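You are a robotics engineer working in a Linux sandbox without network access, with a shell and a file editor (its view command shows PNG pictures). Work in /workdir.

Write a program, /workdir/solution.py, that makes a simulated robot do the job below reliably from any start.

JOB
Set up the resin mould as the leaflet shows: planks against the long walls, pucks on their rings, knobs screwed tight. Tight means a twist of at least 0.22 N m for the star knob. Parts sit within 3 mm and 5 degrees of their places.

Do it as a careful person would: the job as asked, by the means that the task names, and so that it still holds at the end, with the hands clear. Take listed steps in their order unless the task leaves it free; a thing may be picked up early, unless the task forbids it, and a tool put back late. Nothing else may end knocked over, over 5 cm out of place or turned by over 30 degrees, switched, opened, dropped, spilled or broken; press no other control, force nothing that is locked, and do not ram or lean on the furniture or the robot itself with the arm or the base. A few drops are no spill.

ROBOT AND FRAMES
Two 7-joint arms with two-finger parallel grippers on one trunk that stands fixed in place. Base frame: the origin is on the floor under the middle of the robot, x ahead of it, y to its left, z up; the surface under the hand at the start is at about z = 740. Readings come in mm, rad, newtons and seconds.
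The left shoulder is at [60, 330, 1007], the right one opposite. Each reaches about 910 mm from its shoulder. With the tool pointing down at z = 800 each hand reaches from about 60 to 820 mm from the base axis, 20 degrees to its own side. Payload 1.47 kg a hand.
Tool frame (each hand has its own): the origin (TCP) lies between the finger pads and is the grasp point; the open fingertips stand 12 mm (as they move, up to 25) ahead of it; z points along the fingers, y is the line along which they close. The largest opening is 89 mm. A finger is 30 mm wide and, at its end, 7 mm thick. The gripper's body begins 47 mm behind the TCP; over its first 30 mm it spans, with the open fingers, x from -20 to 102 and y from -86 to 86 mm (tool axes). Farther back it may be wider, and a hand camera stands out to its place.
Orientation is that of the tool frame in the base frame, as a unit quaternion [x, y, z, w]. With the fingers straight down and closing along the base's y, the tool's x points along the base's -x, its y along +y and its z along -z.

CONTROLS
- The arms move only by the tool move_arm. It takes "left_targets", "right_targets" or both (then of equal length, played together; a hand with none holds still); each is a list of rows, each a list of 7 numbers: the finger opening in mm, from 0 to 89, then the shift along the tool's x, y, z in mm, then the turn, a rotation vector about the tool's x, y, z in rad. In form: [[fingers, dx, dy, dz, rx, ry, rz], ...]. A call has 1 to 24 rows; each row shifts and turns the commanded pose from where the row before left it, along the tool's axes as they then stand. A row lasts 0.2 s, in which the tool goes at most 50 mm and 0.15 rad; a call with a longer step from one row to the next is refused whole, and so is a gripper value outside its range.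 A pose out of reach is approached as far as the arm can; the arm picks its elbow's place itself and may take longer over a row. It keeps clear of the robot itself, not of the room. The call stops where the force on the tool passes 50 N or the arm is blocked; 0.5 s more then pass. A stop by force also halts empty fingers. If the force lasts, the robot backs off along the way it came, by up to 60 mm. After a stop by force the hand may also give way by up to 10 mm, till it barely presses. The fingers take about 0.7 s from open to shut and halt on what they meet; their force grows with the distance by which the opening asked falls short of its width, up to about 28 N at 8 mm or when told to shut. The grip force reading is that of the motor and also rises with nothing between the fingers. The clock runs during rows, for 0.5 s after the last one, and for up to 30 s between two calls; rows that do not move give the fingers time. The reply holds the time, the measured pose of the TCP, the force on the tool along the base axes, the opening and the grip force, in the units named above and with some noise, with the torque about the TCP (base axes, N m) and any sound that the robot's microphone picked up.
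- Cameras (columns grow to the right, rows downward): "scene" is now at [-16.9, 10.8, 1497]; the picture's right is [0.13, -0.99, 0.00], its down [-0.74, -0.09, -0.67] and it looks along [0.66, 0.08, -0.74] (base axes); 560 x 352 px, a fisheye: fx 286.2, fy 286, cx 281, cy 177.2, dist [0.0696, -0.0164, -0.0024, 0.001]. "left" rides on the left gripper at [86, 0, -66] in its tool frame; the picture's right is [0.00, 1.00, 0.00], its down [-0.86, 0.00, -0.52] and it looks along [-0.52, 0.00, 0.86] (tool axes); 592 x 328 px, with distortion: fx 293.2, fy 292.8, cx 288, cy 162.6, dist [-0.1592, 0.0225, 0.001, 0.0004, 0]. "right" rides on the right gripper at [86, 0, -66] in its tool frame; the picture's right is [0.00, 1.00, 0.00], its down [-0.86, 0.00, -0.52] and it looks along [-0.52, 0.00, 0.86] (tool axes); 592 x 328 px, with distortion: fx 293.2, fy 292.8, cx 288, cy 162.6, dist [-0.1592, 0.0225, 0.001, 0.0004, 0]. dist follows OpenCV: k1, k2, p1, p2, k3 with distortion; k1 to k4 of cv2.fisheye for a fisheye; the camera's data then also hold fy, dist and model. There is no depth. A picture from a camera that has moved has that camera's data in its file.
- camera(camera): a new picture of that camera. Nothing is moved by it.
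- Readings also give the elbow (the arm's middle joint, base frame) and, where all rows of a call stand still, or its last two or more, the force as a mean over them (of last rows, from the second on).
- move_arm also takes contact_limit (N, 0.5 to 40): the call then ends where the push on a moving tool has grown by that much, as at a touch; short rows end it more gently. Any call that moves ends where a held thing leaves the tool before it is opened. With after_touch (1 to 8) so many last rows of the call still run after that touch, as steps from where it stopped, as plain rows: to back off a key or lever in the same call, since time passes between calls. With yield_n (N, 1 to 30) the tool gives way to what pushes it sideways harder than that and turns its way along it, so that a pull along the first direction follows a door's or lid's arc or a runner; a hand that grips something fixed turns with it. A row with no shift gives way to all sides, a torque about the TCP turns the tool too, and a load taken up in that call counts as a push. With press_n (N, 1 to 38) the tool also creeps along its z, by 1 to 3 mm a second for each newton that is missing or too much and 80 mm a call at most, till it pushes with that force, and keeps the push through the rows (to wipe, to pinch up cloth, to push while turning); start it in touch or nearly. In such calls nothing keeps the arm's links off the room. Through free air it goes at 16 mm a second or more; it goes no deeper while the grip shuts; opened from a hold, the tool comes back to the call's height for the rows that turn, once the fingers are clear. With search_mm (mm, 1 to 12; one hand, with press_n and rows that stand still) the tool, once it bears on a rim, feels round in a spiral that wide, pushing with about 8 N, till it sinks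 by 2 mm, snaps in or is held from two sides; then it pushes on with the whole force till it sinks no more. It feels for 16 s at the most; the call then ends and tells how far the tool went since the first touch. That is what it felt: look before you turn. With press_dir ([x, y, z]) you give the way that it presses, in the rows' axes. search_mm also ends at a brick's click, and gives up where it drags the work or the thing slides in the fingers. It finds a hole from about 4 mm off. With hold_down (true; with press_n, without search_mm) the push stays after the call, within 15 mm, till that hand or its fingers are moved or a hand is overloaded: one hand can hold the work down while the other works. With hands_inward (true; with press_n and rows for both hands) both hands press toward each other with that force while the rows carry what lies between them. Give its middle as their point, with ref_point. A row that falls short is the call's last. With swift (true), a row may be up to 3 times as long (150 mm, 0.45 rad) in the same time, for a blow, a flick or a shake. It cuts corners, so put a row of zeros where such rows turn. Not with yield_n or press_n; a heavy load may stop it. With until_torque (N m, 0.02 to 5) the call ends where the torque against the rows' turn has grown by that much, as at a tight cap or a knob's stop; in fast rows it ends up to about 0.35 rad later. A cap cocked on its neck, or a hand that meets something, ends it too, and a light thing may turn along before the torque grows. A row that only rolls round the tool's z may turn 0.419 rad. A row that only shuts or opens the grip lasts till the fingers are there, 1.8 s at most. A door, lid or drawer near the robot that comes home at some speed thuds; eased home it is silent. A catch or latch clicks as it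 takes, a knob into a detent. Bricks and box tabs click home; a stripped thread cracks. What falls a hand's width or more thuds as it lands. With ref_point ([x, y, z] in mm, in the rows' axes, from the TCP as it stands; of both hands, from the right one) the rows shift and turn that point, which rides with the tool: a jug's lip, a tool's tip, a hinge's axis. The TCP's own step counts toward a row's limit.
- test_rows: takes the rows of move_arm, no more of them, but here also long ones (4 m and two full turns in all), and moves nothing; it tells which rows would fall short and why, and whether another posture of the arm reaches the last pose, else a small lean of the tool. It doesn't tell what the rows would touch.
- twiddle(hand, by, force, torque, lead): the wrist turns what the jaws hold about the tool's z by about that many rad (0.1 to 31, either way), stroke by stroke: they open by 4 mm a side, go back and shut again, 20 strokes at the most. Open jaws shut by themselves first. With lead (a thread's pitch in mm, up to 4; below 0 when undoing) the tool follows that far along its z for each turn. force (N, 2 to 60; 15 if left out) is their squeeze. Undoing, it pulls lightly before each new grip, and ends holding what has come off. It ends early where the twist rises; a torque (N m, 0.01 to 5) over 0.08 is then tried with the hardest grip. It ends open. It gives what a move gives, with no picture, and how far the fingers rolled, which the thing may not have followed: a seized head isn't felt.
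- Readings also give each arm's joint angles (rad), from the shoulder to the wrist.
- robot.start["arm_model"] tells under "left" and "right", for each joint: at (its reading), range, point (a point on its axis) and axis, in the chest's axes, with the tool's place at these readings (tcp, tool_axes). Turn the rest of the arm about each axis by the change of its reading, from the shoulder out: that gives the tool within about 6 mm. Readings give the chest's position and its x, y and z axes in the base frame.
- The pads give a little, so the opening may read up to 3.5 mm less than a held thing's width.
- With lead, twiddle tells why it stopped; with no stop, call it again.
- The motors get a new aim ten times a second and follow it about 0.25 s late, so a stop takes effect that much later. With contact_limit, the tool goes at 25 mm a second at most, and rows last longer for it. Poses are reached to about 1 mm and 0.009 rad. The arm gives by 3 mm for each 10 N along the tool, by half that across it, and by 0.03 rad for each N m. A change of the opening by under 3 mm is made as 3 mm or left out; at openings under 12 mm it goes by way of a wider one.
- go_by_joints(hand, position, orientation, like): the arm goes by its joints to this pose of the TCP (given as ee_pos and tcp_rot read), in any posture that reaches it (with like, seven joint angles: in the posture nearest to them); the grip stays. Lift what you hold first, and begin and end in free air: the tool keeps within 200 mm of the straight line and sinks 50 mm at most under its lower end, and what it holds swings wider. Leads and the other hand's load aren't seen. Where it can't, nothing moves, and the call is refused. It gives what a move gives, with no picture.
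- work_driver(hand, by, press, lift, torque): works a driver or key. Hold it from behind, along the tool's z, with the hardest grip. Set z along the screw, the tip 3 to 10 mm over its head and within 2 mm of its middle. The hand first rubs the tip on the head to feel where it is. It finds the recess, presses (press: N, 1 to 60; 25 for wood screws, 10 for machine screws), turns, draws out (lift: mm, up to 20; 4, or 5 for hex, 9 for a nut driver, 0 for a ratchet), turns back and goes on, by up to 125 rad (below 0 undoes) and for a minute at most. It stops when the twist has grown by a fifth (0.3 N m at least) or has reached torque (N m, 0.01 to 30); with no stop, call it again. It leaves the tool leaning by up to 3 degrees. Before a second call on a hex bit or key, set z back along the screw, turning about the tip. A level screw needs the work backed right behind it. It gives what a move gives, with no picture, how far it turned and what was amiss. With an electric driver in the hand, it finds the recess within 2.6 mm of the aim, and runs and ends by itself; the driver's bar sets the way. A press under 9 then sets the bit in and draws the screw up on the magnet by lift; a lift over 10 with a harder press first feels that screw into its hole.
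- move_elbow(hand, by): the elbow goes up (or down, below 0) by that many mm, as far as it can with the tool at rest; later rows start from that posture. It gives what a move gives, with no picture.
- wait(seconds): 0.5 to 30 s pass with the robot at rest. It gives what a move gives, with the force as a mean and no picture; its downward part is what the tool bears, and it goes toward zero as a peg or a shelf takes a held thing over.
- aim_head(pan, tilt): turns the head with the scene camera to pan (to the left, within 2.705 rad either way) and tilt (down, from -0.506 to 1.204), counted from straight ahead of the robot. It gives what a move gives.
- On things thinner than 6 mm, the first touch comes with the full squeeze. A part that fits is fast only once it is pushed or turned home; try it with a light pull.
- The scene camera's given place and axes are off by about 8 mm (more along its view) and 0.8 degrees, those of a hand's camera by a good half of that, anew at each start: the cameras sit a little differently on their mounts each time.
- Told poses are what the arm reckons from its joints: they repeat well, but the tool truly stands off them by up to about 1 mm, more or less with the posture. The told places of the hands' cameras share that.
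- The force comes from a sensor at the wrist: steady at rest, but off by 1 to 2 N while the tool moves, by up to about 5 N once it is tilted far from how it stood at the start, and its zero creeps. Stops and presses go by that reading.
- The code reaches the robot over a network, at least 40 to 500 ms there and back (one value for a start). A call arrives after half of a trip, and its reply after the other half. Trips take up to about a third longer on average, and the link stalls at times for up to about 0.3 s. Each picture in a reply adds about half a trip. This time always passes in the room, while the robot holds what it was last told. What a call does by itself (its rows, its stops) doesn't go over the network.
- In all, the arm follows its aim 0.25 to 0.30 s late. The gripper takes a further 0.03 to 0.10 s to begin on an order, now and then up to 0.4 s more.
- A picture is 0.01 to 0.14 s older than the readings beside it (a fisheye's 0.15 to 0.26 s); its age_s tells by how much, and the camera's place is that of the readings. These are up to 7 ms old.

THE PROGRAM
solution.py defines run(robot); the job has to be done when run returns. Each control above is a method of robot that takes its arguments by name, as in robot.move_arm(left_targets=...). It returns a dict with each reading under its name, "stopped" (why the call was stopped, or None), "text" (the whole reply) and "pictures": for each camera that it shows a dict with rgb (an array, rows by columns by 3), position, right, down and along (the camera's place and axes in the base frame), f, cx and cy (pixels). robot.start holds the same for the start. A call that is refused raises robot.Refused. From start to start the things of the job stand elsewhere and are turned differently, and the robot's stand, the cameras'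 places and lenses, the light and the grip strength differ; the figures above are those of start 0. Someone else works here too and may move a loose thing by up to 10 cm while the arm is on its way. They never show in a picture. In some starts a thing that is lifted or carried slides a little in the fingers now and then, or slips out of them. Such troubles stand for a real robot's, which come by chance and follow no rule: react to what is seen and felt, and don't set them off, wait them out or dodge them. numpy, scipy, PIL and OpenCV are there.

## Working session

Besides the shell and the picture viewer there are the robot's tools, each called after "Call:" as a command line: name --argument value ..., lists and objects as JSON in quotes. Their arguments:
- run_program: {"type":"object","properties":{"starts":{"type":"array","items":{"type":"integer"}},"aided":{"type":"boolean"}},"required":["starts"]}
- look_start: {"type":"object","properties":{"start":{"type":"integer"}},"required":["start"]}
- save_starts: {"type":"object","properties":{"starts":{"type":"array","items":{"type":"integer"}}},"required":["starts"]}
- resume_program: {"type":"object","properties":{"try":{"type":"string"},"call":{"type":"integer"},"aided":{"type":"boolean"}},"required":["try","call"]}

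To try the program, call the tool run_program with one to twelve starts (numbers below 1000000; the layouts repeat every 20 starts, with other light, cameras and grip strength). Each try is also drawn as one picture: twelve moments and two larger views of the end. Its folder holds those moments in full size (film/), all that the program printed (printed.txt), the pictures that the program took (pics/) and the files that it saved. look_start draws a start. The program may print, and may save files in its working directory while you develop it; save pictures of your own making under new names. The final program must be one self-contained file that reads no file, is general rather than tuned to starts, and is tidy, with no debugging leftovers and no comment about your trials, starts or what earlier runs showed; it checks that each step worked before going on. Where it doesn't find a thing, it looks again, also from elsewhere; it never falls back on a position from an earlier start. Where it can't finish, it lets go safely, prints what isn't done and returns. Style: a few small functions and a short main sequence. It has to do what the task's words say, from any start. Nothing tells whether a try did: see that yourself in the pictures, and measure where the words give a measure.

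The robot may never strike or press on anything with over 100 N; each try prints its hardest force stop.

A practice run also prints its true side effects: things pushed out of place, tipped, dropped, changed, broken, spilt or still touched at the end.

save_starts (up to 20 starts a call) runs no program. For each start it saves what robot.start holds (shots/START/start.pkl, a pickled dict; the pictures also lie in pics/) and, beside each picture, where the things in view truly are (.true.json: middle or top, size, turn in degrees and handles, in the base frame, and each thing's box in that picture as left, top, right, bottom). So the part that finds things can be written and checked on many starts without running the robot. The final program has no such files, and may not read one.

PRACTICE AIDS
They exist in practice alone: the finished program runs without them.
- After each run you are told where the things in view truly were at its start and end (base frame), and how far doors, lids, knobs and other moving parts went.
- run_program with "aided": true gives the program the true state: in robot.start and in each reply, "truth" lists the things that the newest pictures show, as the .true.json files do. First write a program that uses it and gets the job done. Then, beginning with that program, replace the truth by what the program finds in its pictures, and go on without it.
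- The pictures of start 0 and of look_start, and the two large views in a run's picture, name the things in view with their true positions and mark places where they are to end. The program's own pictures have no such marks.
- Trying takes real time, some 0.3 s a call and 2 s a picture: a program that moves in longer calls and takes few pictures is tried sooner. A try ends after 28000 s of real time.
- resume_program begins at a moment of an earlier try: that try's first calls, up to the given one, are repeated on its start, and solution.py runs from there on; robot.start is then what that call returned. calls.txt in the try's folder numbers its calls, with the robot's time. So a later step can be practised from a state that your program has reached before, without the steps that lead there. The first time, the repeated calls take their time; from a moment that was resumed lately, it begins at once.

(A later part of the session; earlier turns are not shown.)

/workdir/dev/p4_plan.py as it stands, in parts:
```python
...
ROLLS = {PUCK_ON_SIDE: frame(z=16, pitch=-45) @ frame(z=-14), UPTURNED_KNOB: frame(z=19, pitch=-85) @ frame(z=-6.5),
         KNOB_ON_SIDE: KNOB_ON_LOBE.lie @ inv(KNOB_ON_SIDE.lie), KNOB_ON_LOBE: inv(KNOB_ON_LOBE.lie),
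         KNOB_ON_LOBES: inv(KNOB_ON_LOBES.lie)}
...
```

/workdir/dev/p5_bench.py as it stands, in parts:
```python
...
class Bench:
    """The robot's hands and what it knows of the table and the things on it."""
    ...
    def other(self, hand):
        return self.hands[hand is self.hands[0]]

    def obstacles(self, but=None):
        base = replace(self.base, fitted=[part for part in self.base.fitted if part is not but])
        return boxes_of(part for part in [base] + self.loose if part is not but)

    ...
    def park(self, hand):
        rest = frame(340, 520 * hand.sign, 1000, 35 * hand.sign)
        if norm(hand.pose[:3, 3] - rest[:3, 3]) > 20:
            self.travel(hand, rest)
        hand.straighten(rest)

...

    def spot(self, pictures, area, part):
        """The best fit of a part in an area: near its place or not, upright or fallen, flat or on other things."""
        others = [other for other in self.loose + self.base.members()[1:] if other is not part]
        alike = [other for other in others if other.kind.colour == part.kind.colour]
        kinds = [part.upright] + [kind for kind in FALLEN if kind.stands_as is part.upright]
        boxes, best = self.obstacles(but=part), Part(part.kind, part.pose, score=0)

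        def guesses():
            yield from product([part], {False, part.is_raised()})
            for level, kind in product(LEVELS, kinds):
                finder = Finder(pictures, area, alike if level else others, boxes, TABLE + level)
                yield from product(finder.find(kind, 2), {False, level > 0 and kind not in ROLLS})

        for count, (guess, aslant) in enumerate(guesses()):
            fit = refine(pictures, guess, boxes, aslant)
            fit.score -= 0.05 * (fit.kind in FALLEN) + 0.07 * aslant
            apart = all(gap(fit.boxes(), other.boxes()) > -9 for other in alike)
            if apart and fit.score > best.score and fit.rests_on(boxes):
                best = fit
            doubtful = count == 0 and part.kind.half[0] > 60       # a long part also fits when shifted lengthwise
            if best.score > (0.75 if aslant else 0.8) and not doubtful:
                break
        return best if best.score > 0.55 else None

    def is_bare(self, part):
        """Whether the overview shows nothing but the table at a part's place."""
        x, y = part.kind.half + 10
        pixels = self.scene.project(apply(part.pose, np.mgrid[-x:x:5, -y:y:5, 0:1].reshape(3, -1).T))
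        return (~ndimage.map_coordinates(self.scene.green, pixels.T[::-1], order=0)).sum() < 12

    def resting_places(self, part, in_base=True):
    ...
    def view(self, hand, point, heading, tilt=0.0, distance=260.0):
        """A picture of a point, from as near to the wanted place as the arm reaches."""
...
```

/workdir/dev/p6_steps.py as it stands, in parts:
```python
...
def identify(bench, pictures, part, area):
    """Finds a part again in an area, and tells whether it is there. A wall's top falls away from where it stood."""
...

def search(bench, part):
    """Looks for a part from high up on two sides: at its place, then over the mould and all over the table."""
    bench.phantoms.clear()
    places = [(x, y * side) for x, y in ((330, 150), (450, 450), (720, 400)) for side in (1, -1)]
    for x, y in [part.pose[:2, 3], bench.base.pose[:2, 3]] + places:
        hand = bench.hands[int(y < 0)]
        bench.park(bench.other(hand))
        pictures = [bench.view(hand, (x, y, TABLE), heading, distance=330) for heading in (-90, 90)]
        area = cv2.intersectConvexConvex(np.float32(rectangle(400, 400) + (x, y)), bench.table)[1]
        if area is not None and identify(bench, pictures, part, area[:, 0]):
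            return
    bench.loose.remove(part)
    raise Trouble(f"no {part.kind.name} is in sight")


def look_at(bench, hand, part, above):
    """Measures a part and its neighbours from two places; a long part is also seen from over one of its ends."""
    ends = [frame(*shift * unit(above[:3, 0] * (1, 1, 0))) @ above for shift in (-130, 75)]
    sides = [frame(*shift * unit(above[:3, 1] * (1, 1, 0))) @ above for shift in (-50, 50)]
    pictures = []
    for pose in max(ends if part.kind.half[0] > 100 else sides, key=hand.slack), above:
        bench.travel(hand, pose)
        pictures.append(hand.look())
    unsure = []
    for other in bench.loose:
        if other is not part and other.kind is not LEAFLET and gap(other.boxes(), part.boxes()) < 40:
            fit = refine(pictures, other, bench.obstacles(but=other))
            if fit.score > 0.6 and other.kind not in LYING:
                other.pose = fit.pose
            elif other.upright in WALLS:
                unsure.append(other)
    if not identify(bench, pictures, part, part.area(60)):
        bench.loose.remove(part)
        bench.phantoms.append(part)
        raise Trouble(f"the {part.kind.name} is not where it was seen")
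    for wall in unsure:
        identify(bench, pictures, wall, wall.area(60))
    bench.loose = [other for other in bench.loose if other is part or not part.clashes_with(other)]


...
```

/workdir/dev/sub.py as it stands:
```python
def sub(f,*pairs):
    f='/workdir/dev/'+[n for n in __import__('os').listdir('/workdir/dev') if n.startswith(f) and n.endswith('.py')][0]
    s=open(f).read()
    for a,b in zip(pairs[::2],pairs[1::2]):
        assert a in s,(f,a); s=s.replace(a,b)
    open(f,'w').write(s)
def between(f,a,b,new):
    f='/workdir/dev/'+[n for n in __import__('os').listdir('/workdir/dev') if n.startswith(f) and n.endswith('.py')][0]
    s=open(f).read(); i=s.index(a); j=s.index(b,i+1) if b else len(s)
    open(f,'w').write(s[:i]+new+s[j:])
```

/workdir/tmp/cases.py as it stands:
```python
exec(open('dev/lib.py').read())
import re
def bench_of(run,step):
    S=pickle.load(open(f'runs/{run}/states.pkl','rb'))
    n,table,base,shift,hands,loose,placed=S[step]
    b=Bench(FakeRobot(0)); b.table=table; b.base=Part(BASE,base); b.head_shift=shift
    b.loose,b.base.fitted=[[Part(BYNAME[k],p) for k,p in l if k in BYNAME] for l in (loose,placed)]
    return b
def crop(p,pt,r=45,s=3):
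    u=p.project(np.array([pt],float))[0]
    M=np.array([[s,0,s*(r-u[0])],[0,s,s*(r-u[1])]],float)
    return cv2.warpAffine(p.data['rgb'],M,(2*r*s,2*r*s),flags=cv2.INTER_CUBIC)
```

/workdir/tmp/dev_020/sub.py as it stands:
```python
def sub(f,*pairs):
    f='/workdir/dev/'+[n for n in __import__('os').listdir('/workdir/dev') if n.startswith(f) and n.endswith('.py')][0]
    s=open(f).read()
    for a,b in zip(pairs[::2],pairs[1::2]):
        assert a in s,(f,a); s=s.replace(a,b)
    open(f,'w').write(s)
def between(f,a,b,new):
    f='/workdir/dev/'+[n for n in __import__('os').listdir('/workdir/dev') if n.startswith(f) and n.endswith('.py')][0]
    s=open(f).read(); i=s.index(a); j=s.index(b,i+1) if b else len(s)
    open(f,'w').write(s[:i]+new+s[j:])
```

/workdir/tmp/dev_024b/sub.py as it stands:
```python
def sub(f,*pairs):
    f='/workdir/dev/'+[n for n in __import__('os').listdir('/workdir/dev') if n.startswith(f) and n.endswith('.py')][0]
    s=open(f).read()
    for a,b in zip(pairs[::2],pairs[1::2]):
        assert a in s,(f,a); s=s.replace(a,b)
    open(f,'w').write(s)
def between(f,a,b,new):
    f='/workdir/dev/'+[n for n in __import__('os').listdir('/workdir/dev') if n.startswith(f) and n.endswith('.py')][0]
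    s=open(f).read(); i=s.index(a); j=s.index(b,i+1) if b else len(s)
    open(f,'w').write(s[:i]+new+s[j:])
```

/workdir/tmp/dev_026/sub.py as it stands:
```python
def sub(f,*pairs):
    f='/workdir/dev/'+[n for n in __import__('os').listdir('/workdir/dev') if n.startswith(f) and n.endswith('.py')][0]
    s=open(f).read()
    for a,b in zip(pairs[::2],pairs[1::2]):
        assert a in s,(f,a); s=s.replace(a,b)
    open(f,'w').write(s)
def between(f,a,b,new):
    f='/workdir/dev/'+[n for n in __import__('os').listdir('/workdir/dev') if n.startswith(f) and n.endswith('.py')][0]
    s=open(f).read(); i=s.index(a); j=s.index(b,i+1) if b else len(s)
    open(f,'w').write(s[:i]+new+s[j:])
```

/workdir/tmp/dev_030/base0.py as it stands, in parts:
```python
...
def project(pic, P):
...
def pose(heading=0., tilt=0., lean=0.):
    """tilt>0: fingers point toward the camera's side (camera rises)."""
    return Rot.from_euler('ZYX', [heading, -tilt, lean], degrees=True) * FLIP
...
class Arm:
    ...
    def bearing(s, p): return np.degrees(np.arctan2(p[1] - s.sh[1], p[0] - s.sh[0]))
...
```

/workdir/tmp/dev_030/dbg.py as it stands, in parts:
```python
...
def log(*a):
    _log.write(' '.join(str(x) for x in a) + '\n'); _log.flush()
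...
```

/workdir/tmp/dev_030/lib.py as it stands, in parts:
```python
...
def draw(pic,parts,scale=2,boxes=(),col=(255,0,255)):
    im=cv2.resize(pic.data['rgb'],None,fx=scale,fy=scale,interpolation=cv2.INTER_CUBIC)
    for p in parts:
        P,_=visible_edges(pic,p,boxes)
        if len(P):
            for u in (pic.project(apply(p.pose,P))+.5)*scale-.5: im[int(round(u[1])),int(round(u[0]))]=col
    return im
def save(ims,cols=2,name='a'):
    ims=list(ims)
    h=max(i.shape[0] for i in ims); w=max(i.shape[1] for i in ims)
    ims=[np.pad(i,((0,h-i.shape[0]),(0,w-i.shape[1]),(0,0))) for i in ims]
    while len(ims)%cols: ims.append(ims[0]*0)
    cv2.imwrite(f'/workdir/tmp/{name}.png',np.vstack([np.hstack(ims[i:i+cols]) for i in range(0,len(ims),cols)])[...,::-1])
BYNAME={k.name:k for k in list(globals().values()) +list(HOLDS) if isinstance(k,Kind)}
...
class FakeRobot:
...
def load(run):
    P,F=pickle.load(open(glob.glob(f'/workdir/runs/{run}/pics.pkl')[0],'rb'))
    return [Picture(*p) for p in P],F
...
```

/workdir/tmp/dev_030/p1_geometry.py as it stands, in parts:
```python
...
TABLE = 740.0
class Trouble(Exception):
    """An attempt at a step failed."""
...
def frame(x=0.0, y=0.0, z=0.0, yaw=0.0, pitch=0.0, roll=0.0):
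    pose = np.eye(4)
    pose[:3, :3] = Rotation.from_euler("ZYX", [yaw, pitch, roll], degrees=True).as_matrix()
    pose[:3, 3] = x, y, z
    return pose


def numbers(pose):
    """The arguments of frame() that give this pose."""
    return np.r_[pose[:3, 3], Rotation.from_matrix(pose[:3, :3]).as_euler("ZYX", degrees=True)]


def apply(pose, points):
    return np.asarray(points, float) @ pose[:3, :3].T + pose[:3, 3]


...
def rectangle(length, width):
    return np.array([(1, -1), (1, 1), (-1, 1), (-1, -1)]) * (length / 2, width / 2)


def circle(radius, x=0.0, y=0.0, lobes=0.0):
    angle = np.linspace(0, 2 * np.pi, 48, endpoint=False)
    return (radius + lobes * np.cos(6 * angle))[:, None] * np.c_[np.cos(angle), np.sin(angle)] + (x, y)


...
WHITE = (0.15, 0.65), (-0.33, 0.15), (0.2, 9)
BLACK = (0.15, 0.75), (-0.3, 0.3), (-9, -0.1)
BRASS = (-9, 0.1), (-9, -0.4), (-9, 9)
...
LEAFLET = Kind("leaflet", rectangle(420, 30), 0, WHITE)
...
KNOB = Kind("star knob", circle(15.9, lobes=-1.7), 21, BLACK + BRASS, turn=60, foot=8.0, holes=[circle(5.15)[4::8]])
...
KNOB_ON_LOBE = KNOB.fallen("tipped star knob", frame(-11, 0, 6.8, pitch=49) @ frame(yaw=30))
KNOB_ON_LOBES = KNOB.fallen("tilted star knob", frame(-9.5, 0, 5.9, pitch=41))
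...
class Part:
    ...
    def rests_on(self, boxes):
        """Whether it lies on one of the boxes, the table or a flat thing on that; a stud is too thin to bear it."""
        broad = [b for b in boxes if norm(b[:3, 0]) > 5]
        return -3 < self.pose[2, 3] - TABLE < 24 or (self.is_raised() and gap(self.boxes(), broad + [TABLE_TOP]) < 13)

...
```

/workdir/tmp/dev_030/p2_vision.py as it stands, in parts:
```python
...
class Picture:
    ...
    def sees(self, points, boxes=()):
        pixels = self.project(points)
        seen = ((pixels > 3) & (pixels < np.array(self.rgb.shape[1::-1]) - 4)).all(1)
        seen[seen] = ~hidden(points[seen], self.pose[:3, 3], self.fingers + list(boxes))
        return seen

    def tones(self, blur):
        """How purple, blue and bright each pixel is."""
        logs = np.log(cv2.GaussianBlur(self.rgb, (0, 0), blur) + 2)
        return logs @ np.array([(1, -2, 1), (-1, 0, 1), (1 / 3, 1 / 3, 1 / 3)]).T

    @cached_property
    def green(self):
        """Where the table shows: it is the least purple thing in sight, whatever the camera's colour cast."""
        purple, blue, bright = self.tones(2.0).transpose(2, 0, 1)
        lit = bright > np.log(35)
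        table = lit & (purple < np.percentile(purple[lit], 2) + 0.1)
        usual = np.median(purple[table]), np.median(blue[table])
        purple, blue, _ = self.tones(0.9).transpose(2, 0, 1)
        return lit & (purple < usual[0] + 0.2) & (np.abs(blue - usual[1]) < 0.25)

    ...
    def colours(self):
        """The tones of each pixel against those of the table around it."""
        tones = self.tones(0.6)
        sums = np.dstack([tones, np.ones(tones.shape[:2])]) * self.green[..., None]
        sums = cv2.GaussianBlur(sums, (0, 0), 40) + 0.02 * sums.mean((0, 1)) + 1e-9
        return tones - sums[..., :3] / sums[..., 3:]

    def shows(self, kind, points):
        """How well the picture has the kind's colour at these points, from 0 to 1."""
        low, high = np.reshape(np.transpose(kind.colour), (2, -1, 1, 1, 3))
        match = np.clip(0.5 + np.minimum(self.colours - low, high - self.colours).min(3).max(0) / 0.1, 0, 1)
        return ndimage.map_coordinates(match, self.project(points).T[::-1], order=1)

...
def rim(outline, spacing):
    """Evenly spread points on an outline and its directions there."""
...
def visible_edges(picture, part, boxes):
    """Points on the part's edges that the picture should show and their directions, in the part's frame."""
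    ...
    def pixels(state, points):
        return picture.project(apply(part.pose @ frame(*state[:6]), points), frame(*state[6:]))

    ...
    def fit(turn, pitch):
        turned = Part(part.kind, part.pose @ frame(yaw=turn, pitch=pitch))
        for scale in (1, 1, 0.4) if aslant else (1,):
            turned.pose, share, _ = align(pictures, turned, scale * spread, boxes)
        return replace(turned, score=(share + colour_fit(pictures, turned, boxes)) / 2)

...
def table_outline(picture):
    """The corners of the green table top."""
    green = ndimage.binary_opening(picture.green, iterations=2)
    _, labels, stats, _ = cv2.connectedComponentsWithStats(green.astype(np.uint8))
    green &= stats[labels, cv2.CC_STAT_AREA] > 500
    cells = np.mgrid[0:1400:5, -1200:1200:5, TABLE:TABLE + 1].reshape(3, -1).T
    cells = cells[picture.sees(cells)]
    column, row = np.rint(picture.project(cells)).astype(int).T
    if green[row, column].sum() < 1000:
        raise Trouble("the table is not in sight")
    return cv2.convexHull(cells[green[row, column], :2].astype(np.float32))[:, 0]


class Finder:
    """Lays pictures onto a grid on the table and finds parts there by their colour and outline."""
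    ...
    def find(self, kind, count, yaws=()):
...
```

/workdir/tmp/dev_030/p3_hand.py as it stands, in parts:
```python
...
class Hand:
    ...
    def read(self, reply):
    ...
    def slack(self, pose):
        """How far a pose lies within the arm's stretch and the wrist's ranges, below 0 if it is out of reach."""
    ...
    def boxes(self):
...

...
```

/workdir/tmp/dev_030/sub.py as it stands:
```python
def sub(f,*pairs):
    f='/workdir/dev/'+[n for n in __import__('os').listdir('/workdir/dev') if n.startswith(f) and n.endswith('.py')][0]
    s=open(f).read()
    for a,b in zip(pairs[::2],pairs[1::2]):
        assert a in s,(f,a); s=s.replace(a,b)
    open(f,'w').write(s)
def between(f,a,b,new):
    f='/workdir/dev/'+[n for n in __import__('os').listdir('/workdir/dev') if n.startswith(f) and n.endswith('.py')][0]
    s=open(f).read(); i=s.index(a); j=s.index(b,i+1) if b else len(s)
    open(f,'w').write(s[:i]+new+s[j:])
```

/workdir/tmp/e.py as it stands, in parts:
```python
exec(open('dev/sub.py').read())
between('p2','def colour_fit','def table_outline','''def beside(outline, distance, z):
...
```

View /workdir/tmp/a.png

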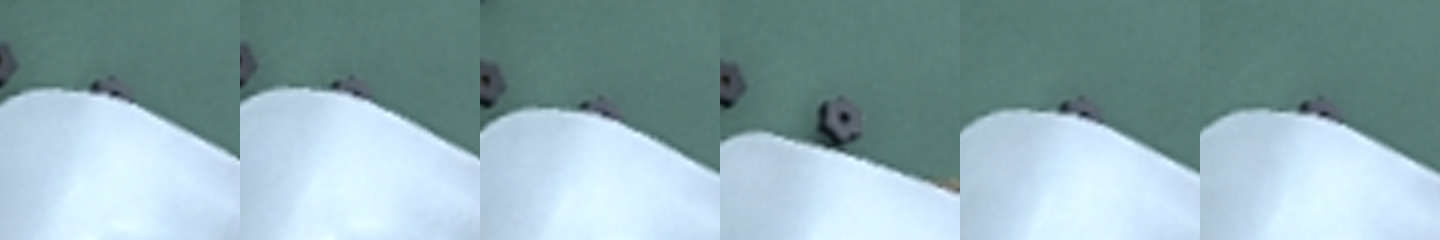

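```bash
cd /workdir; cat > tmp/t2.py <<'E'
exec(open('tmp/cases.py').read())
run='032_start166'
P,F=load(run)
b=bench_of(run,17)
ims=[]
for n in (95,96,97,98):
    parts=[Part(KNOB_ON_LOBES,b.base.pose@frame(-228.7,6.9,18,-174.8))] if n<97 else [Part(KNOB_ON_LOBE,b.base.pose@frame(-287.6,-67.8,18,-174.1))]
    im=draw(P[n],parts,1)
    T=np.c_[rim(b.table,10)[0],np.full(len(rim(b.table,10)[0]),TABLE)]
    T=T[P[n].sees(T)]
    for u in P[n].project(T): cv2.circle(im,(int(u[0]),int(u[1])),1,(255,255,0),-1)
    ims.append(im)
save(ims,2)
E
python3 tmp/t2.py
```

```text
(no output)
```

View /workdir/tmp/a.png

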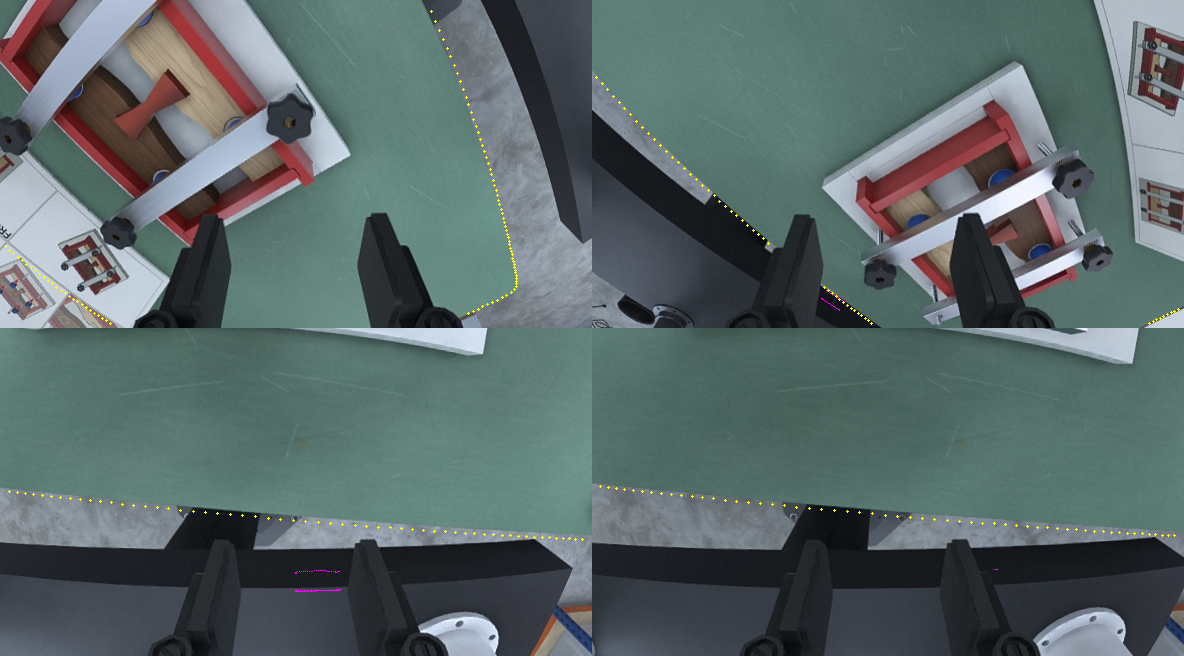

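```bash
cd /workdir; cat > tmp/t2.py <<'E'
exec(open('tmp/cases.py').read())
run='032_start166'
P,F=load(run)
S=pickle.load(open(f'runs/{run}/states.pkl','rb'))
b=bench_of(run,13)
sc=[i for i,p in enumerate(P) if p.hand is None]
for n in sc[1:24]:
    f=Finder([P[n]],b.table,[b.base]+[p for p in b.loose if p.kind is LEAFLET],[])
    pt=np.array([[239,-481,761.]])
    r=f.find(KNOB,6)
    print(n,[(numbers(p.pose)[:2].round().tolist(),round(float(p.score),2)) for p in r], P[n].shows(KNOB,pt+[[8,0,0],[0,8,0],[-8,0,0],[0,-8,0]]))
u=P[74].project(np.array([[239+8,-481,761.]]))[0]; print(P[74].colours[int(u[1]),int(u[0])])
u=P[74].project(np.array([[289+8,-326,761.]]))[0]; print(P[74].colours[int(u[1]),int(u[0])])
save([P[74].data['rgb'],P[94].data['rgb']],2)
E
python3 tmp/t2.py; grep -n "STEP 13" -A6 runs/032_start166/log.txt | cut -c1-200
```

```text
13 [([307.0, -322.0], 0.78), ([277.0, -247.0], 0.76), ([292.0, -385.0], 0.76), ([628.0, -769.0], 0.75), ([703.0, -784.0], 0.52), ([613.0, -739.0], 0.5)] [0. 0. 0. 0.]
14 [([607.0, -766.0], 0.76), ([289.0, -325.0], 0.75), ([259.0, -253.0], 0.73), ([274.0, -388.0], 0.71), ([586.0, -730.0], 0.51), ([643.0, -775.0], 0.46)] [0.08 0.   0.   0.  ]
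19 [([259.0, -253.0], 0.73), ([289.0, -325.0], 0.72), ([529.0, -754.0], 0.71), ([274.0, -391.0], 0.68), ([622.0, -778.0], 0.52), ([553.0, -775.0], 0.48)] [0.05 0.   0.   0.  ]
24 [([259.0, -253.0], 0.74), ([289.0, -325.0], 0.71), ([274.0, -391.0], 0.71), ([529.0, -754.0], 0.71), ([625.0, -778.0], 0.5), ([553.0, -775.0], 0.46)] [0.06 0.52 0.28 0.  ]
29 [([289.0, -325.0], 0.78), ([259.0, -253.0], 0.75), ([529.0, -754.0], 0.73), ([274.0, -391.0], 0.71), ([553.0, -775.0], 0.53), ([619.0, -784.0], 0.49)] [0.02 0.58 0.44 0.  ]
34 [([259.0, -253.0], 0.75), ([274.0, -388.0], 0.75), ([289.0, -325.0], 0.74), ([529.0, -754.0], 0.73), ([622.0, -778.0], 0.54), ([553.0, -775.0], 0.46)] [0.06 0.   0.   0.  ]
39 [([289.0, -325.0], 0.79), ([262.0, -253.0], 0.77), ([274.0, -391.0], 0.76), ([529.0, -754.0], 0.74), ([622.0, -778.0], 0.54), ([553.0, -775.0], 0.49)] [0.02 0.   0.   0.01]
44 [([262.0, -253.0], 0.79), ([289.0, -325.0], 0.76), ([274.0, -388.0], 0.76), ([529.0, -754.0], 0.7), ([553.0, -775.0], 0.52), ([622.0, -778.0], 0.51)] [0.   0.   0.   0.03]
49 [([289.0, -325.0], 0.77), ([274.0, -388.0], 0.75), ([532.0, -751.0], 0.74), ([259.0, -253.0], 0.72), ([556.0, -772.0], 0.56), ([625.0, -775.0], 0.46)] [0.08 0.58 0.4  0.  ]
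54 [([289.0, -325.0], 0.81), ([259.0, -253.0], 0.75), ([274.0, -391.0], 0.75), ([532.0, -751.0], 0.75), ([556.0, -772.0], 0.57), ([625.0, -775.0], 0.46)] [0.11 0.63 0.38 0.  ]
59 [([289.0, -325.0], 0.79), ([259.0, -253.0], 0.77), ([274.0, -391.0], 0.75), ([541.0, -751.0], 0.62), ([637.0, -787.0], 0.54), ([565.0, -772.0], 0.52)] [0.04 0.   0.   0.1 ]
64 [([289.0, -325.0], 0.79), ([259.0, -253.0], 0.77), ([274.0, -391.0], 0.76), ([541.0, -751.0], 0.68), ([637.0, -787.0], 0.52), ([565.0, -775.0], 0.5)] [0.06 0.   0.   0.01]
69 [([289.0, -325.0], 0.8), ([259.0, -253.0], 0.76), ([274.0, -391.0], 0.76), ([541.0, -751.0], 0.62), ([637.0, -787.0], 0.54), ([601.0, -781.0], 0.5)] [0.01 0.   0.   0.  ]
74 [([289.0, -325.0], 0.8), ([259.0, -253.0], 0.8), ([274.0, -388.0], 0.75), ([541.0, -751.0], 0.71), ([565.0, -772.0], 0.53), ([637.0, -787.0], 0.52)] [0.15 0.67 0.5  0.08]
79 [([274.0, -391.0], 0.77), ([259.0, -253.0], 0.76), ([289.0, -325.0], 0.71), ([541.0, -748.0], 0.56), ([637.0, -787.0], 0.54), ([601.0, -781.0], 0.52)] [0.24 0.68 0.52 0.  ]
84 [([274.0, -391.0], 0.8), ([289.0, -325.0], 0.79), ([541.0, -751.0], 0.62), ([637.0, -787.0], 0.58), ([565.0, -775.0], 0.49), ([601.0, -781.0], 0.46)] [0.23 0.72 0.47 0.07]
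89 [([289.0, -325.0], 0.79), ([550.0, -745.0], 0.6), ([583.0, -769.0], 0.58), ([649.0, -787.0], 0.57), ([655.0, -253.0], 0.5)] [0.2  0.   0.   0.15]
94 [([559.0, -754.0], 0.58), ([583.0, -775.0], 0.58), ([646.0, -787.0], 0.55), ([655.0, -253.0], 0.5)] [0.29 0.   0.   0.22]
101 [([550.0, -745.0], 0.6), ([583.0, -769.0], 0.57), ([649.0, -787.0], 0.56), ([655.0, -253.0], 0.5)] [0.4  0.   0.   0.16]
102 [([550.0, -745.0], 0.61), ([580.0, -766.0], 0.59), ([649.0, -787.0], 0.56), ([655.0, -253.0], 0.49)] [0.25 0.   0.   0.25]
111 [([550.0, -745.0], 0.58), ([646.0, -787.0], 0.55), ([583.0, -769.0], 0.54), ([655.0, -253.0], 0.5)] [0.3  0.   0.   0.24]
112 [([550.0, -745.0], 0.61), ([583.0, -769.0], 0.59), ([646.0, -787.0], 0.55), ([655.0, -253.0], 0.49)] [0.32 0.   0.   0.21]
117 [([550.0, -745.0], 0.71), ([574.0, -766.0], 0.59), ([646.0, -787.0], 0.55), ([235.0, -478.0], 0.49), ([655.0, -253.0], 0.47)] [0.41 0.75 0.65 0.33]
[ 0.29 -0.05 -0.08]
[ 0.22  0.03 -0.52]
396:STEP 13 clamp bar [  0. -68.] call 392 base [ 490.4 -146.    -5.9]
397-  393 r 13 [-111.4 -387.5  260.   -29.1   -0.     0. ] err [-0.8 -0.8 -0.5 -0.   0.   0.1] F [ 0.6  0.1 -1.3] T [ 1.  8. -1.] w 34.3  
398-TRUE clamp bar [498.0, -77.0, 802.0] -6.0 tilt 0 rel [ 1. 69. 62.]
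399-  way right cost 4.1 grasp [32.   0.  26.8  0.   0.   0. ] goal [ -0. -68.  55.   0.   0.   0.] slack 34 56 40.0 True
400-  396 r 8 [  99.6 -190.9  123.8    5.9   -0.     0. ] err [ 0.5 -1.4 -0.5 -0.  -0.1  0. ] F [-0.2  0.  -1.2] T [ 2. -3. -2.] w 39.6  
401-  399 r 2 [  25.  -198.5  123.8    5.9   -0.     0. ] err [ 0.   1.5 -0.9  0.   0.   0. ] F [ 0.2 -0.3 -1.1] T [ 7.  2. -1.] w 39.6  
402-   refine 76 star knob [-182.6 -199.2   -0.    47.1] moved [-0.7  0.1 -3.8] 0.66
```

View /workdir/tmp/a.png

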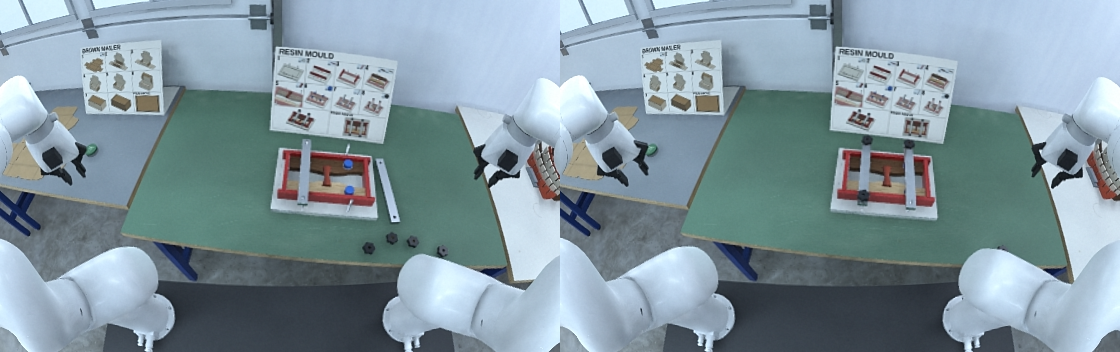

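```bash
cd /workdir; cat > tmp/t3.py <<'E'
exec(open('tmp/cases.py').read())
from multiprocessing import Pool
def one(run):
    try:
        P,F=pickle.load(open(f'runs/{run}/pics.pkl','rb')); S=pickle.load(open(f'runs/{run}/states.pkl','rb')); T=pickle.load(open(f'runs/{run}/truth.pkl','rb'))
    except Exception as e: return []
    out=[]
    for n,tr in T:
        if n>=len(P) or n<14: continue
        ks=[t for t in tr if 'knob' in t['name'] and t['centre'][2]<752 and t['tilt']<5]
        if not ks or (P[n][2] is None and n>20 and n<70): continue
        p=Picture(*P[n])
        for t in ks:
            pts=np.c_[circle(10)[::4]+t['centre'][:2],np.full(12,761.)]
            s=p.sees(pts)
            if s.sum()<12: continue
            u=p.project(pts); c=np.array([ndimage.map_coordinates(p.colours[...,i],u.T[::-1],order=1) for i in range(3)])
            out.append((run,n,p.hand is None,*t['centre'][:2],*np.median(c,1),np.ptp(c[2])))
    return out
runs=[r.split('/')[1] for r in sorted(glob.glob('runs/03[012]_*')+glob.glob('runs/029_*'))]
with Pool(4) as pool: R=sum(pool.map(one,runs),[])
pickle.dump(R,open('tmp/knobcol.pkl','wb'))
for sc in (True,False):
    A=np.array([r[5:] for r in R if r[2]==sc]); print(sc,len(A)); print(np.percentile(A,[0,1,5,50,95,99,100],axis=0))
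for r in sorted(R,key=lambda r:-r[7])[:40]: print(r[:5],np.array(r[5:]))
E
nproc; time python3 tmp/t3.py
```

```text
2
True 932
[[ 0.25 -0.08 -0.71  0.04]
 [ 0.28 -0.06 -0.67  0.05]
 [ 0.3  -0.04 -0.64  0.07]
 [ 0.34  0.   -0.56  0.13]
 [ 0.38  0.03 -0.33  0.3 ]
 [ 0.39  0.04 -0.03  0.79]
 [ 0.42  0.04 -0.02  0.8 ]]
False 2850
[[ 0.26 -0.34 -1.08  0.02]
 [ 0.31 -0.07 -0.64  0.03]
 [ 0.32 -0.05 -0.6   0.04]
 [ 0.39 -0.02 -0.41  0.09]
 [ 0.43  0.    0.01  0.74]
 [ 0.45  0.02  0.23  1.19]
 [ 0.64  0.7   0.89  1.37]]
('029_start65', 77, False, 372.0, -170.0) [ 0.34 -0.03  0.89  0.78]
('032_start165', 93, False, 373.0, -170.0) [ 0.33 -0.04  0.87  0.72]
('030_start85', 77, False, 373.0, -170.0) [ 0.3  -0.04  0.84  0.35]
('031_start109', 77, False, 442.0, -61.0) [ 0.32 -0.03  0.83  0.54]
('032_start173', 77, False, 407.0, -118.0) [ 0.33 -0.03  0.82  0.86]
('029_start74', 77, False, 360.0, -70.0) [ 0.34 -0.01  0.82  0.96]
('031_start119', 84, False, 421.0, -209.0) [ 0.3  -0.04  0.81  0.05]
('030_start79', 79, False, 421.0, -209.0) [ 0.31 -0.03  0.81  0.03]
('032_start172', 77, False, 298.0, -215.0) [ 0.31 -0.04  0.81  0.78]
('030_start78', 77, False, 314.0, -51.0) [ 0.32 -0.03  0.78  0.03]
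('030_start78', 78, False, 314.0, -51.0) [ 0.34 -0.03  0.65  0.26]
('031_start119', 85, False, 421.0, -209.0) [ 0.31 -0.03  0.61  0.74]
('030_start79', 80, False, 421.0, -209.0) [ 0.32 -0.02  0.6   0.85]
('029_start74', 82, False, 360.0, -70.0) [ 0.35 -0.02  0.55  0.72]
('029_start68', 81, False, 416.0, -131.0) [ 0.33 -0.03  0.48  0.99]
('029_start74', 77, False, 363.0, -15.0) [ 0.32 -0.01  0.43  1.14]
('032_start167', 82, False, 277.0, -219.0) [ 0.36 -0.05  0.38  1.13]
('030_start86', 30, False, 261.0, -251.0) [ 0.31 -0.02  0.31  0.08]
('029_start68', 80, False, 377.0, -217.0) [ 0.33 -0.03  0.29  0.13]
('029_start66', 30, False, 261.0, -251.0) [ 0.3  -0.03  0.28  0.07]
('029_start64', 62, False, 381.0, -276.0) [ 0.32 -0.03  0.27  0.08]
('031_start119', 30, False, 405.0, -269.0) [ 0.28 -0.03  0.25  0.08]
('029_start64', 57, False, 381.0, -276.0) [ 0.31 -0.02  0.25  0.08]
('030_start79', 30, False, 405.0, -269.0) [ 0.31 -0.02  0.24  0.13]
('029_start65', 30, False, 372.0, -170.0) [ 0.3  -0.04  0.24  0.14]
('029_start70', 84, False, 311.0, -110.0) [ 0.32 -0.01  0.24  0.72]
('032_start166', 30, False, 261.0, -251.0) [ 0.3  -0.02  0.23  0.13]
('030_start80', 26, False, 295.0, -64.0) [ 0.31 -0.02  0.23  0.07]
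('029_start64', 46, False, 381.0, -276.0) [ 0.31 -0.03  0.23  0.08]
('029_start64', 51, False, 381.0, -276.0) [ 0.32 -0.02  0.23  0.04]
('032_start160', 26, False, 295.0, -64.0) [ 0.31 -0.03  0.22  0.16]
('031_start121', 51, False, 404.0, -188.0) [ 0.31 -0.05  0.22  0.11]
('029_start70', 77, False, 311.0, -259.0) [ 0.34 -0.02  0.21  0.21]
('031_start119', 31, False, 421.0, -209.0) [ 0.29 -0.02  0.21  0.07]
('032_start166', 32, False, 261.0, -251.0) [ 0.64 -0.34  0.21  0.21]
('029_start72', 25, False, 262.0, -287.0) [ 0.32 -0.04  0.2   0.14]
('031_start101', 48, False, 404.0, -188.0) [ 0.31 -0.04  0.2   0.08]
('030_start79', 31, False, 421.0, -209.0) [ 0.3  -0.03  0.2   0.12]
('032_start168', 88, False, 377.0, -218.0) [ 0.33 -0.03  0.2   0.11]
('029_start64', 41, False, 381.0, -276.0) [ 0.31 -0.03  0.19  0.09]
real	4m15.634s
user	8m12.814s
sys	0m12.461s
```

```bash
cd /workdir; cp -r dev tmp/dev_032; cat > tmp/t1.py <<'E'
exec(open('dev/sub.py').read())
sub('p1',"BLACK = (0.15, 0.75), (-0.3, 0.3), (-9, -0.1)","BLACK = (0.15, 0.75), (-0.3, 0.3), (-9, 0.1)")
sub('p5',"""    def spot(self, pictures, area, part):
""","""    def is_on_table(self, pictures, part):
        \"\"\"Whether the pictures show a part against the table; dark things beyond its edge may look like knobs.\"\"\"
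        foot, eyes = part.pose[:3, 3], np.array([picture.pose[:3, 3] for picture in pictures])
        behind = eyes + (foot - eyes) * (eyes[:, 2:] - TABLE) / (eyes[:, 2:] - foot[2])
        return all(cv2.pointPolygonTest(self.table, tuple(point[:2]), True) > 5 for point in behind)

    def spot(self, pictures, area, part):
""","if apart and fit.score > best.score and fit.rests_on(boxes):","if apart and fit.score > best.score and fit.rests_on(boxes) and self.is_on_table(pictures, fit):")
between('p6',"def search(","def look_at(",'''def search(bench, part):
    """Looks for a part from high up on two sides: at its place, then over the mould and all over the table."""
    for x, y in [part.pose[:2, 3], bench.base.pose[:2, 3], *product((330, 680), (160, -160, 480, -480))]:
        hand = bench.hands[int(y < 0)]
        bench.park(bench.other(hand))
        pictures = [bench.view(hand, (x, y, TABLE), heading, distance=330) for heading in (-90, 90)]
        size, area = cv2.intersectConvexConvex(np.float32(rectangle(400, 400) + (x, y)), bench.table)
        if size > 0 and identify(bench, pictures, part, area[:, 0]) and not any(map(part.is_at, bench.phantoms)):
            return
    bench.loose.remove(part)
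    bench.phantoms.clear()
    raise Trouble(f"no {part.kind.name} is in sight")


''')
E
python3 tmp/t1.py
cat > tmp/t2.py <<'E'
exec(open('tmp/cases.py').read())
run='032_start166'
P,F=load(run)
S=pickle.load(open(f'runs/{run}/states.pkl','rb'))
b=bench_of(run,17)
for h,s in zip(b.hands,S[17][4]): h.shoulder=s[3]; h.mount=s[1]
print(cv2.intersectConvexConvex(np.float32(rectangle(400, 400) + (3000,0)), b.table))
part=Part(KNOB,frame(450,0,TABLE)); b.loose.append(part)
area=cv2.intersectConvexConvex(np.float32(rectangle(400, 400) + (450,0)), b.table)[1][:,0]
r=b.spot(P[95:97],area,part); print(r and (r.kind.name,numbers(r.pose),r.score))
# the views of the search
for x,y in product((330, 680), (160, -160, 480, -480)):
    hand=b.hands[int(y<0)]; out=[]
    for heading in (-90,90):
        point=(x,y,TABLE)
        pose = frame(yaw=hand.bearing(frame(*point)) + heading)
        pose[:3, 3] = point - apply(pose, apply(hand.mount, (0, 0, 330)))
        out.append((numbers(pose)[:4].round().tolist(),round(hand.slack(pose))))
    print(x,y,out)
f=Finder([P[74]],b.table,[b.base]+[p for p in b.loose if p.kind is LEAFLET],[])
print([(numbers(p.pose)[:2].round().tolist(),round(float(p.score),2)) for p in f.find(KNOB,7)])
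E
python3 tmp/t2.py
```

```text
(0.0, array([[[3.4e+38, 3.4e+38]]], dtype=float32))
('tilted star knob', array([ 263.97, -113.67,  758.  ,  179.51,    0.  ,    0.  ]), np.float64(0.6454031604511807))
330 160 [([283.0, 91.0, 962.0, -122.0], 103), ([377.0, 229.0, 962.0, 58.0], 103)]
330 -160 [([373.0, -232.0, 959.0, -58.0], 103), ([287.0, -88.0, 959.0, 122.0], 102)]
330 480 [([368.0, 406.0, 962.0, -61.0], 105), ([292.0, 554.0, 962.0, 119.0], 104)]
330 -480 [([288.0, -552.0, 959.0, -119.0], 104), ([372.0, -408.0, 959.0, 61.0], 103)]
680 160 [([655.0, 80.0, 962.0, -105.0], 39), ([705.0, 240.0, 962.0, 75.0], 34)]
680 -160 [([700.0, -241.0, 959.0, -75.0], 39), ([660.0, -79.0, 959.0, 105.0], 35)]
680 480 [([697.0, 398.0, 962.0, -76.0], 44), ([663.0, 562.0, 962.0, 104.0], 38)]
680 -480 [([659.0, -561.0, 959.0, -104.0], 43), ([701.0, -399.0, 959.0, 76.0], 40)]
[([238.0, -481.0], 0.91), ([289.0, -325.0], 0.8), ([259.0, -253.0], 0.8), ([274.0, -391.0], 0.77), ([538.0, -748.0], 0.7), ([565.0, -766.0], 0.59), ([637.0, -787.0], 0.51)]
```

```bash
cd /workdir; cat > tmp/t1.py <<'E'
exec(open('dev/sub.py').read())
between('p5',"        foot, eyes = part.pose","    def spot(",'''        middle, eyes = part.boxes()[0][:3, 3], np.array([picture.pose[:3, 3] for picture in pictures])
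        behind = eyes + (middle - eyes) * (eyes[:, 2:] - TABLE) / (eyes[:, 2:] - middle[2])
        return all(cv2.pointPolygonTest(self.table, tuple(point[:2]), False) > 0 for point in behind)

''')
E
python3 tmp/t1.py
cat > tmp/t2.py <<'E'
exec(open('tmp/cases.py').read())
run='032_start166'
P,F=load(run)
S=pickle.load(open(f'runs/{run}/states.pkl','rb'))
b=bench_of(run,17)
for h,s in zip(b.hands,S[17][4]): h.shoulder=s[3]; h.mount=s[1]
hp=[i for i,p in enumerate(P) if p.hand is not None and i>94]
for n in hp[::2][:14]:
    part=Part(KNOB,frame(450,0,TABLE)); b.loose=[p for p in b.loose if p.kind is LEAFLET]+[part]
    c=P[n].pose[:3,3]+P[n].pose[:3,2]*(TABLE-P[n].pose[2,3])/P[n].pose[2,2]
    sz,area=cv2.intersectConvexConvex(np.float32(rectangle(400, 400) + c[:2]), b.table)
    t=time.time(); r=b.spot(P[n:n+2],area[:,0],part) if sz>0 else None
    print(n,c.round(),r and (r.kind.name,numbers(r.pose),round(r.score,2)),round(time.time()-t))
E
python3 tmp/t2.py
```

```text
Still running in the background as job /tmp/bash_jobs.1000/255478eb4094 (pid 11724).
```

```bash
cat /tmp/bash_jobs.1000/255478eb4094/stdout; top -bn1 | head -12
```

```text
top - 20:47:11 up 14:26,  0 users,  load average: 1.84, 1.83, 1.62
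Tasks: 82 total, 2 running, 80 sleep, 0 d-sleep, 0 stopped, 0 zombie
%Cpu(s): 47.6 us,  4.8 sy,  0.0 ni, 47.6 id,  0.0 wa,  0.0 hi,  0.0 si,  0.0 st 
MiB Mem :   3984.7 total,   2352.6 free,   1560.2 used,    325.6 buff/cache     
MiB Swap:      0.0 total,      0.0 free,      0.0 used.   2424.5 avail Mem 

  PID USER      PR  NI    VIRT    RES    SHR S  %CPU  %MEM     TIME+ COMMAND
11729 agent     20   0 1646832   1.2g  48512 R  98.9  30.9  16:30.76 python3.13
    1 root      10 -10   68032  14376   9888 S   0.0   0.4   4:21.50 process_a+
    2 root      20   0       0      0      0 S   0.0   0.0   0:00.02 kthreadd
    3 root      20   0       0      0      0 S   0.0   0.0   0:00.00 pool_work+
    4 root       0 -20       0      0      0 I   0.0   0.0   0:00.00 kworker/R+
```

```bash
cat /tmp/bash_jobs.1000/255478eb4094/stdout /tmp/bash_jobs.1000/255478eb4094/stderr
```

```text
95 [450.  -1. 740.] ('star knob', array([280.75, -98.95, 753.05,  49.53, -29.13, -30.03]), np.float64(0.62)) 61
97 [ 254. -164.  740.] None 53
99 [ 206. -201.  740.] None 45
103 [449.   0. 740.] None 63
105 [ 254. -163.  740.] None 53
107 [ 206. -201.  740.] None 45
109 [ 191. -224.  740.] None 55
113 [450.   1. 740.] ('star knob', array([ 274.1 , -106.24,  747.18,   53.9 ,  -27.41,  -31.41]), np.float64(0.63)) 63
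115 [298. -91. 740.] None 39
119 [449.   0. 740.] ('star knob', array([ 263.55, -116.79,  737.76,   -0.52,  -41.03,    0.38]), np.float64(0.75)) 5
121 [294. -90. 740.] None 42
125 [450.   0. 740.] ('star knob', array([ 275.08, -104.47,  747.6 ,   30.75,  -36.8 ,  -19.48]), np.float64(0.74)) 59
127 [297. -90. 740.] None 50
131 [446.   0. 740.] ('star knob', array([ 278.5 , -111.64,  750.36,   43.55,  -32.26,  -26.29]), np.float64(0.6)) 64
```

```bash
cd /workdir; cat > tmp/t2.py <<'E'
exec(open('tmp/cases.py').read())
run='032_start166'
P,F=load(run)
b=bench_of(run,17)
boxes=b.obstacles()
ims=[]
for n,v in [(95,[280.75, -98.95, 753.05,  49.53, -29.13, -30.03]),(113,[ 274.1 , -106.24,  747.18,   53.9 ,  -27.41,  -31.41]),(119,[ 263.55, -116.79,  737.76,   -0.52,  -41.03,    0.38]),(125,[ 275.08, -104.47,  747.6 ,   30.75,  -36.8 ,  -19.48])]:
    p=Part(KNOB,frame(*v))
    print([len(visible_edges(P[i],p,boxes)[0]) for i in (n,n+1)],[len(visible_edges(P[i],Part(KNOB,frame(v[0],v[1],740)),boxes)[0]) for i in (n,n+1)])
    u=P[n+1].project(p.pose[None,:3,3])[0].astype(int)*3
    ims.append(draw(P[n+1],[p],3,boxes)[max(u[1]-150,0):u[1]+150,u[0]-150:u[0]+150])
save(ims,4)
E
python3 tmp/t2.py
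```

```text
[0, 111] [0, 127]
[0, 42] [0, 101]
[0, 99] [0, 118]
[0, 50] [0, 102]
```

View /workdir/tmp/a.png

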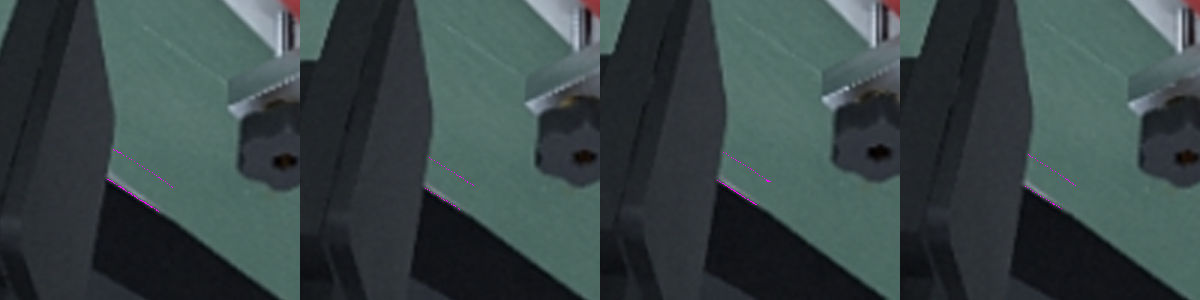

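```bash
cd /workdir; cat > tmp/t1.py <<'E'
exec(open('dev/sub.py').read())
between('p5',"    def is_on_table(","    def spot(",'''    def could_be(self, pictures, part, boxes):
        """Whether a part rests on something, and each picture has the table behind its middle but doesn't show it."""
        middle = part.boxes()[0][None, :3, 3]
        for picture in pictures:
            eye = picture.pose[:3, 3]
            x, y, _ = eye + (middle[0] - eye) * (eye[2] - TABLE) / (eye[2] - middle[0, 2])
            if cv2.pointPolygonTest(self.table, (x, y), False) < 0 or picture.is_green(middle).any():
                return False
        return part.rests_on(boxes)

''')
sub('p5',"fit.rests_on(boxes) and self.is_on_table(pictures, fit):","self.could_be(pictures, fit, boxes):",
"""                yield from product(finder.find(kind, 2), {False, level > 0 and kind not in ROLLS})
""","""                found = [guess for guess in finder.find(kind, 2) if self.could_be(pictures, guess, boxes)]
                yield from product(found, {False, level > 0 and kind not in ROLLS})
""","""        pixels = self.scene.project(apply(part.pose, np.mgrid[-x:x:5, -y:y:5, 0:1].reshape(3, -1).T))
        return (~ndimage.map_coordinates(self.scene.green, pixels.T[::-1], order=0)).sum() < 12
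""","""        return (~self.scene.is_green(apply(part.pose, np.mgrid[-x:x:5, -y:y:5, 0:1].reshape(3, -1).T))).sum() < 12
""")
sub('p2',"""    @cached_property
    def colours(self):""","""    def is_green(self, points):
        return ndimage.map_coordinates(self.green, self.project(points).T[::-1], order=0)

    @cached_property
    def colours(self):""","""    column, row = np.rint(picture.project(cells)).astype(int).T
    if green[row, column].sum() < 1000:""","""    column, row = np.rint(picture.project(cells)).astype(int).T
    if green[row, column].sum() < 1000:""")
E
python3 tmp/t1.py
cat > tmp/t2.py <<'E'
exec(open('tmp/cases.py').read())
run='032_start166'
P,F=load(run)
S=pickle.load(open(f'runs/{run}/states.pkl','rb'))
b=bench_of(run,17)
for h,s in zip(b.hands,S[17][4]): h.shoulder=s[3]; h.mount=s[1]
for n in (95,97,113,119,125,131):
    part=Part(KNOB,frame(450,0,TABLE)); b.loose=[p for p in b.loose if p.kind is LEAFLET]+[part]
    c=P[n].pose[:3,3]+P[n].pose[:3,2]*(TABLE-P[n].pose[2,3])/P[n].pose[2,2]
    sz,area=cv2.intersectConvexConvex(np.float32(rectangle(400, 400) + c[:2]), b.table)
    t=time.time(); r=b.spot(P[n:n+2],area[:,0],part) if sz>0 else None
    print(n,c.round(),r and (r.kind.name,numbers(r.pose),round(r.score,2)),round(time.time()-t),flush=True)
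E
timeout 500 python3 tmp/t2.py
```

```text
95 [450.  -1. 740.] None 11
97 [ 254. -164.  740.] None 7
113 [450.   1. 740.] None 13
119 [449.   0. 740.] None 14
125 [450.   0. 740.] None 11
131 [446.   0. 740.] None 11
```

```bash
cd /workdir; cat > tmp/t3.py <<'E'
exec(open('tmp/cases.py').read())
from multiprocessing import Pool
from collections import Counter
def one(run):
    try: P,F=pickle.load(open(f'runs/{run}/pics.pkl','rb')); S=pickle.load(open(f'runs/{run}/states.pkl','rb'))
    except Exception: return []
    b=Bench(FakeRobot(0)); b.table=S[min(S)][1]; base=S[min(S)][2]
    out=[]; cache={}
    lines=open(f'runs/{run}/log.txt').read().split('\n'); last=[]
    for l in lines:
        if l.startswith('STEP'):
            v=[float(x) for x in re.findall(r'-?\d+\.?\d*',l.split('base')[1])]; base=frame(v[0],v[1],TABLE,v[2])
        m=re.match(r'   refine (\d+) (.*?) \[(.*?)\] moved .* (-?[\d.]+)$',l)
        if m and float(m[4])>0.72 and m[2] in BYNAME:
            n=int(m[1]); part=Part(BYNAME[m[2]],base@frame(*map(float,m[3].split())))
            if part.pose[2,3]>TABLE+24: continue
            ns=[i for i in (n-1,n) if P[i][2] is not None]
            pics=[cache.setdefault(i,None) or cache.__setitem__(i,Picture(*P[i])) or cache[i] for i in ns]
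            for k in list(cache):
                if k<n-2: del cache[k]
            out.append((run,n,m[2],float(m[4]),b.could_be(pics,part,[]),numbers(part.pose).round()))
    return out
runs=[r.split('/')[1] for r in sorted(glob.glob('runs/032_*')+glob.glob('runs/02[4678]_*'))]
print(len(runs))
with Pool(2) as pool: R=sum(pool.map(one,runs,1),[])
print(Counter((r[2],bool(r[4])) for r in R))
for r in R:
    if not r[4] and 'start166' not in r[0]: print(r)
E
time timeout 560 python3 tmp/t3.py | cut -c1-900
```

```text
35multiprocessing.pool.RemoteTraceback: 
"""
Traceback (most recent call last):
  File "/workdir/tmp/t3.py", line 7, in one
    b=Bench(FakeRobot(0)); b.table=S[min(S)][1]; base=S[min(S)][2]
                                     ~~~^^^
ValueError: min() iterable argument is empty
"""

The above exception was the direct cause of the following exception:

Traceback (most recent call last):
  File "/workdir/tmp/t3.py", line 25, in <module>
    with Pool(2) as pool: R=sum(pool.map(one,runs,1),[])
                                ~~~~~~~~^^^^^^^^^^^^
ValueError: min() iterable argument is empty

real	0m9.478s
user	0m14.723s
sys	0m2.685s
```

```bash
cd /workdir; sed -i 's/^    b=Bench(FakeRobot(0)); b.table/    if not S: return []\n    b=Bench(FakeRobot(0)); b.table/' tmp/t3.py; time timeout 560 python3 tmp/t3.py | cut -c1-900
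```

```text
35multiprocessing.pool.RemoteTraceback: 
"""
Traceback (most recent call last):
  File "/workdir/tmp/t3.py", line 13, in one
    v=[float(x) for x in re.findall(r'-?\d+\.?\d*',l.split('base')[1])]; base=frame(v[0],v[1],TABLE,v[2])
                                                   ~~~~~~~~~~~~~~~^^^
IndexError: list index out of range
"""

The above exception was the direct cause of the following exception:

Traceback (most recent call last):
  File "/workdir/tmp/t3.py", line 26, in <module>
    with Pool(2) as pool: R=sum(pool.map(one,runs,1),[])
                                ~~~~~~~~^^^^^^^^^^^^
IndexError: list index out of range

real	0m9.646s
user	0m16.921s
sys	0m1.821s
```

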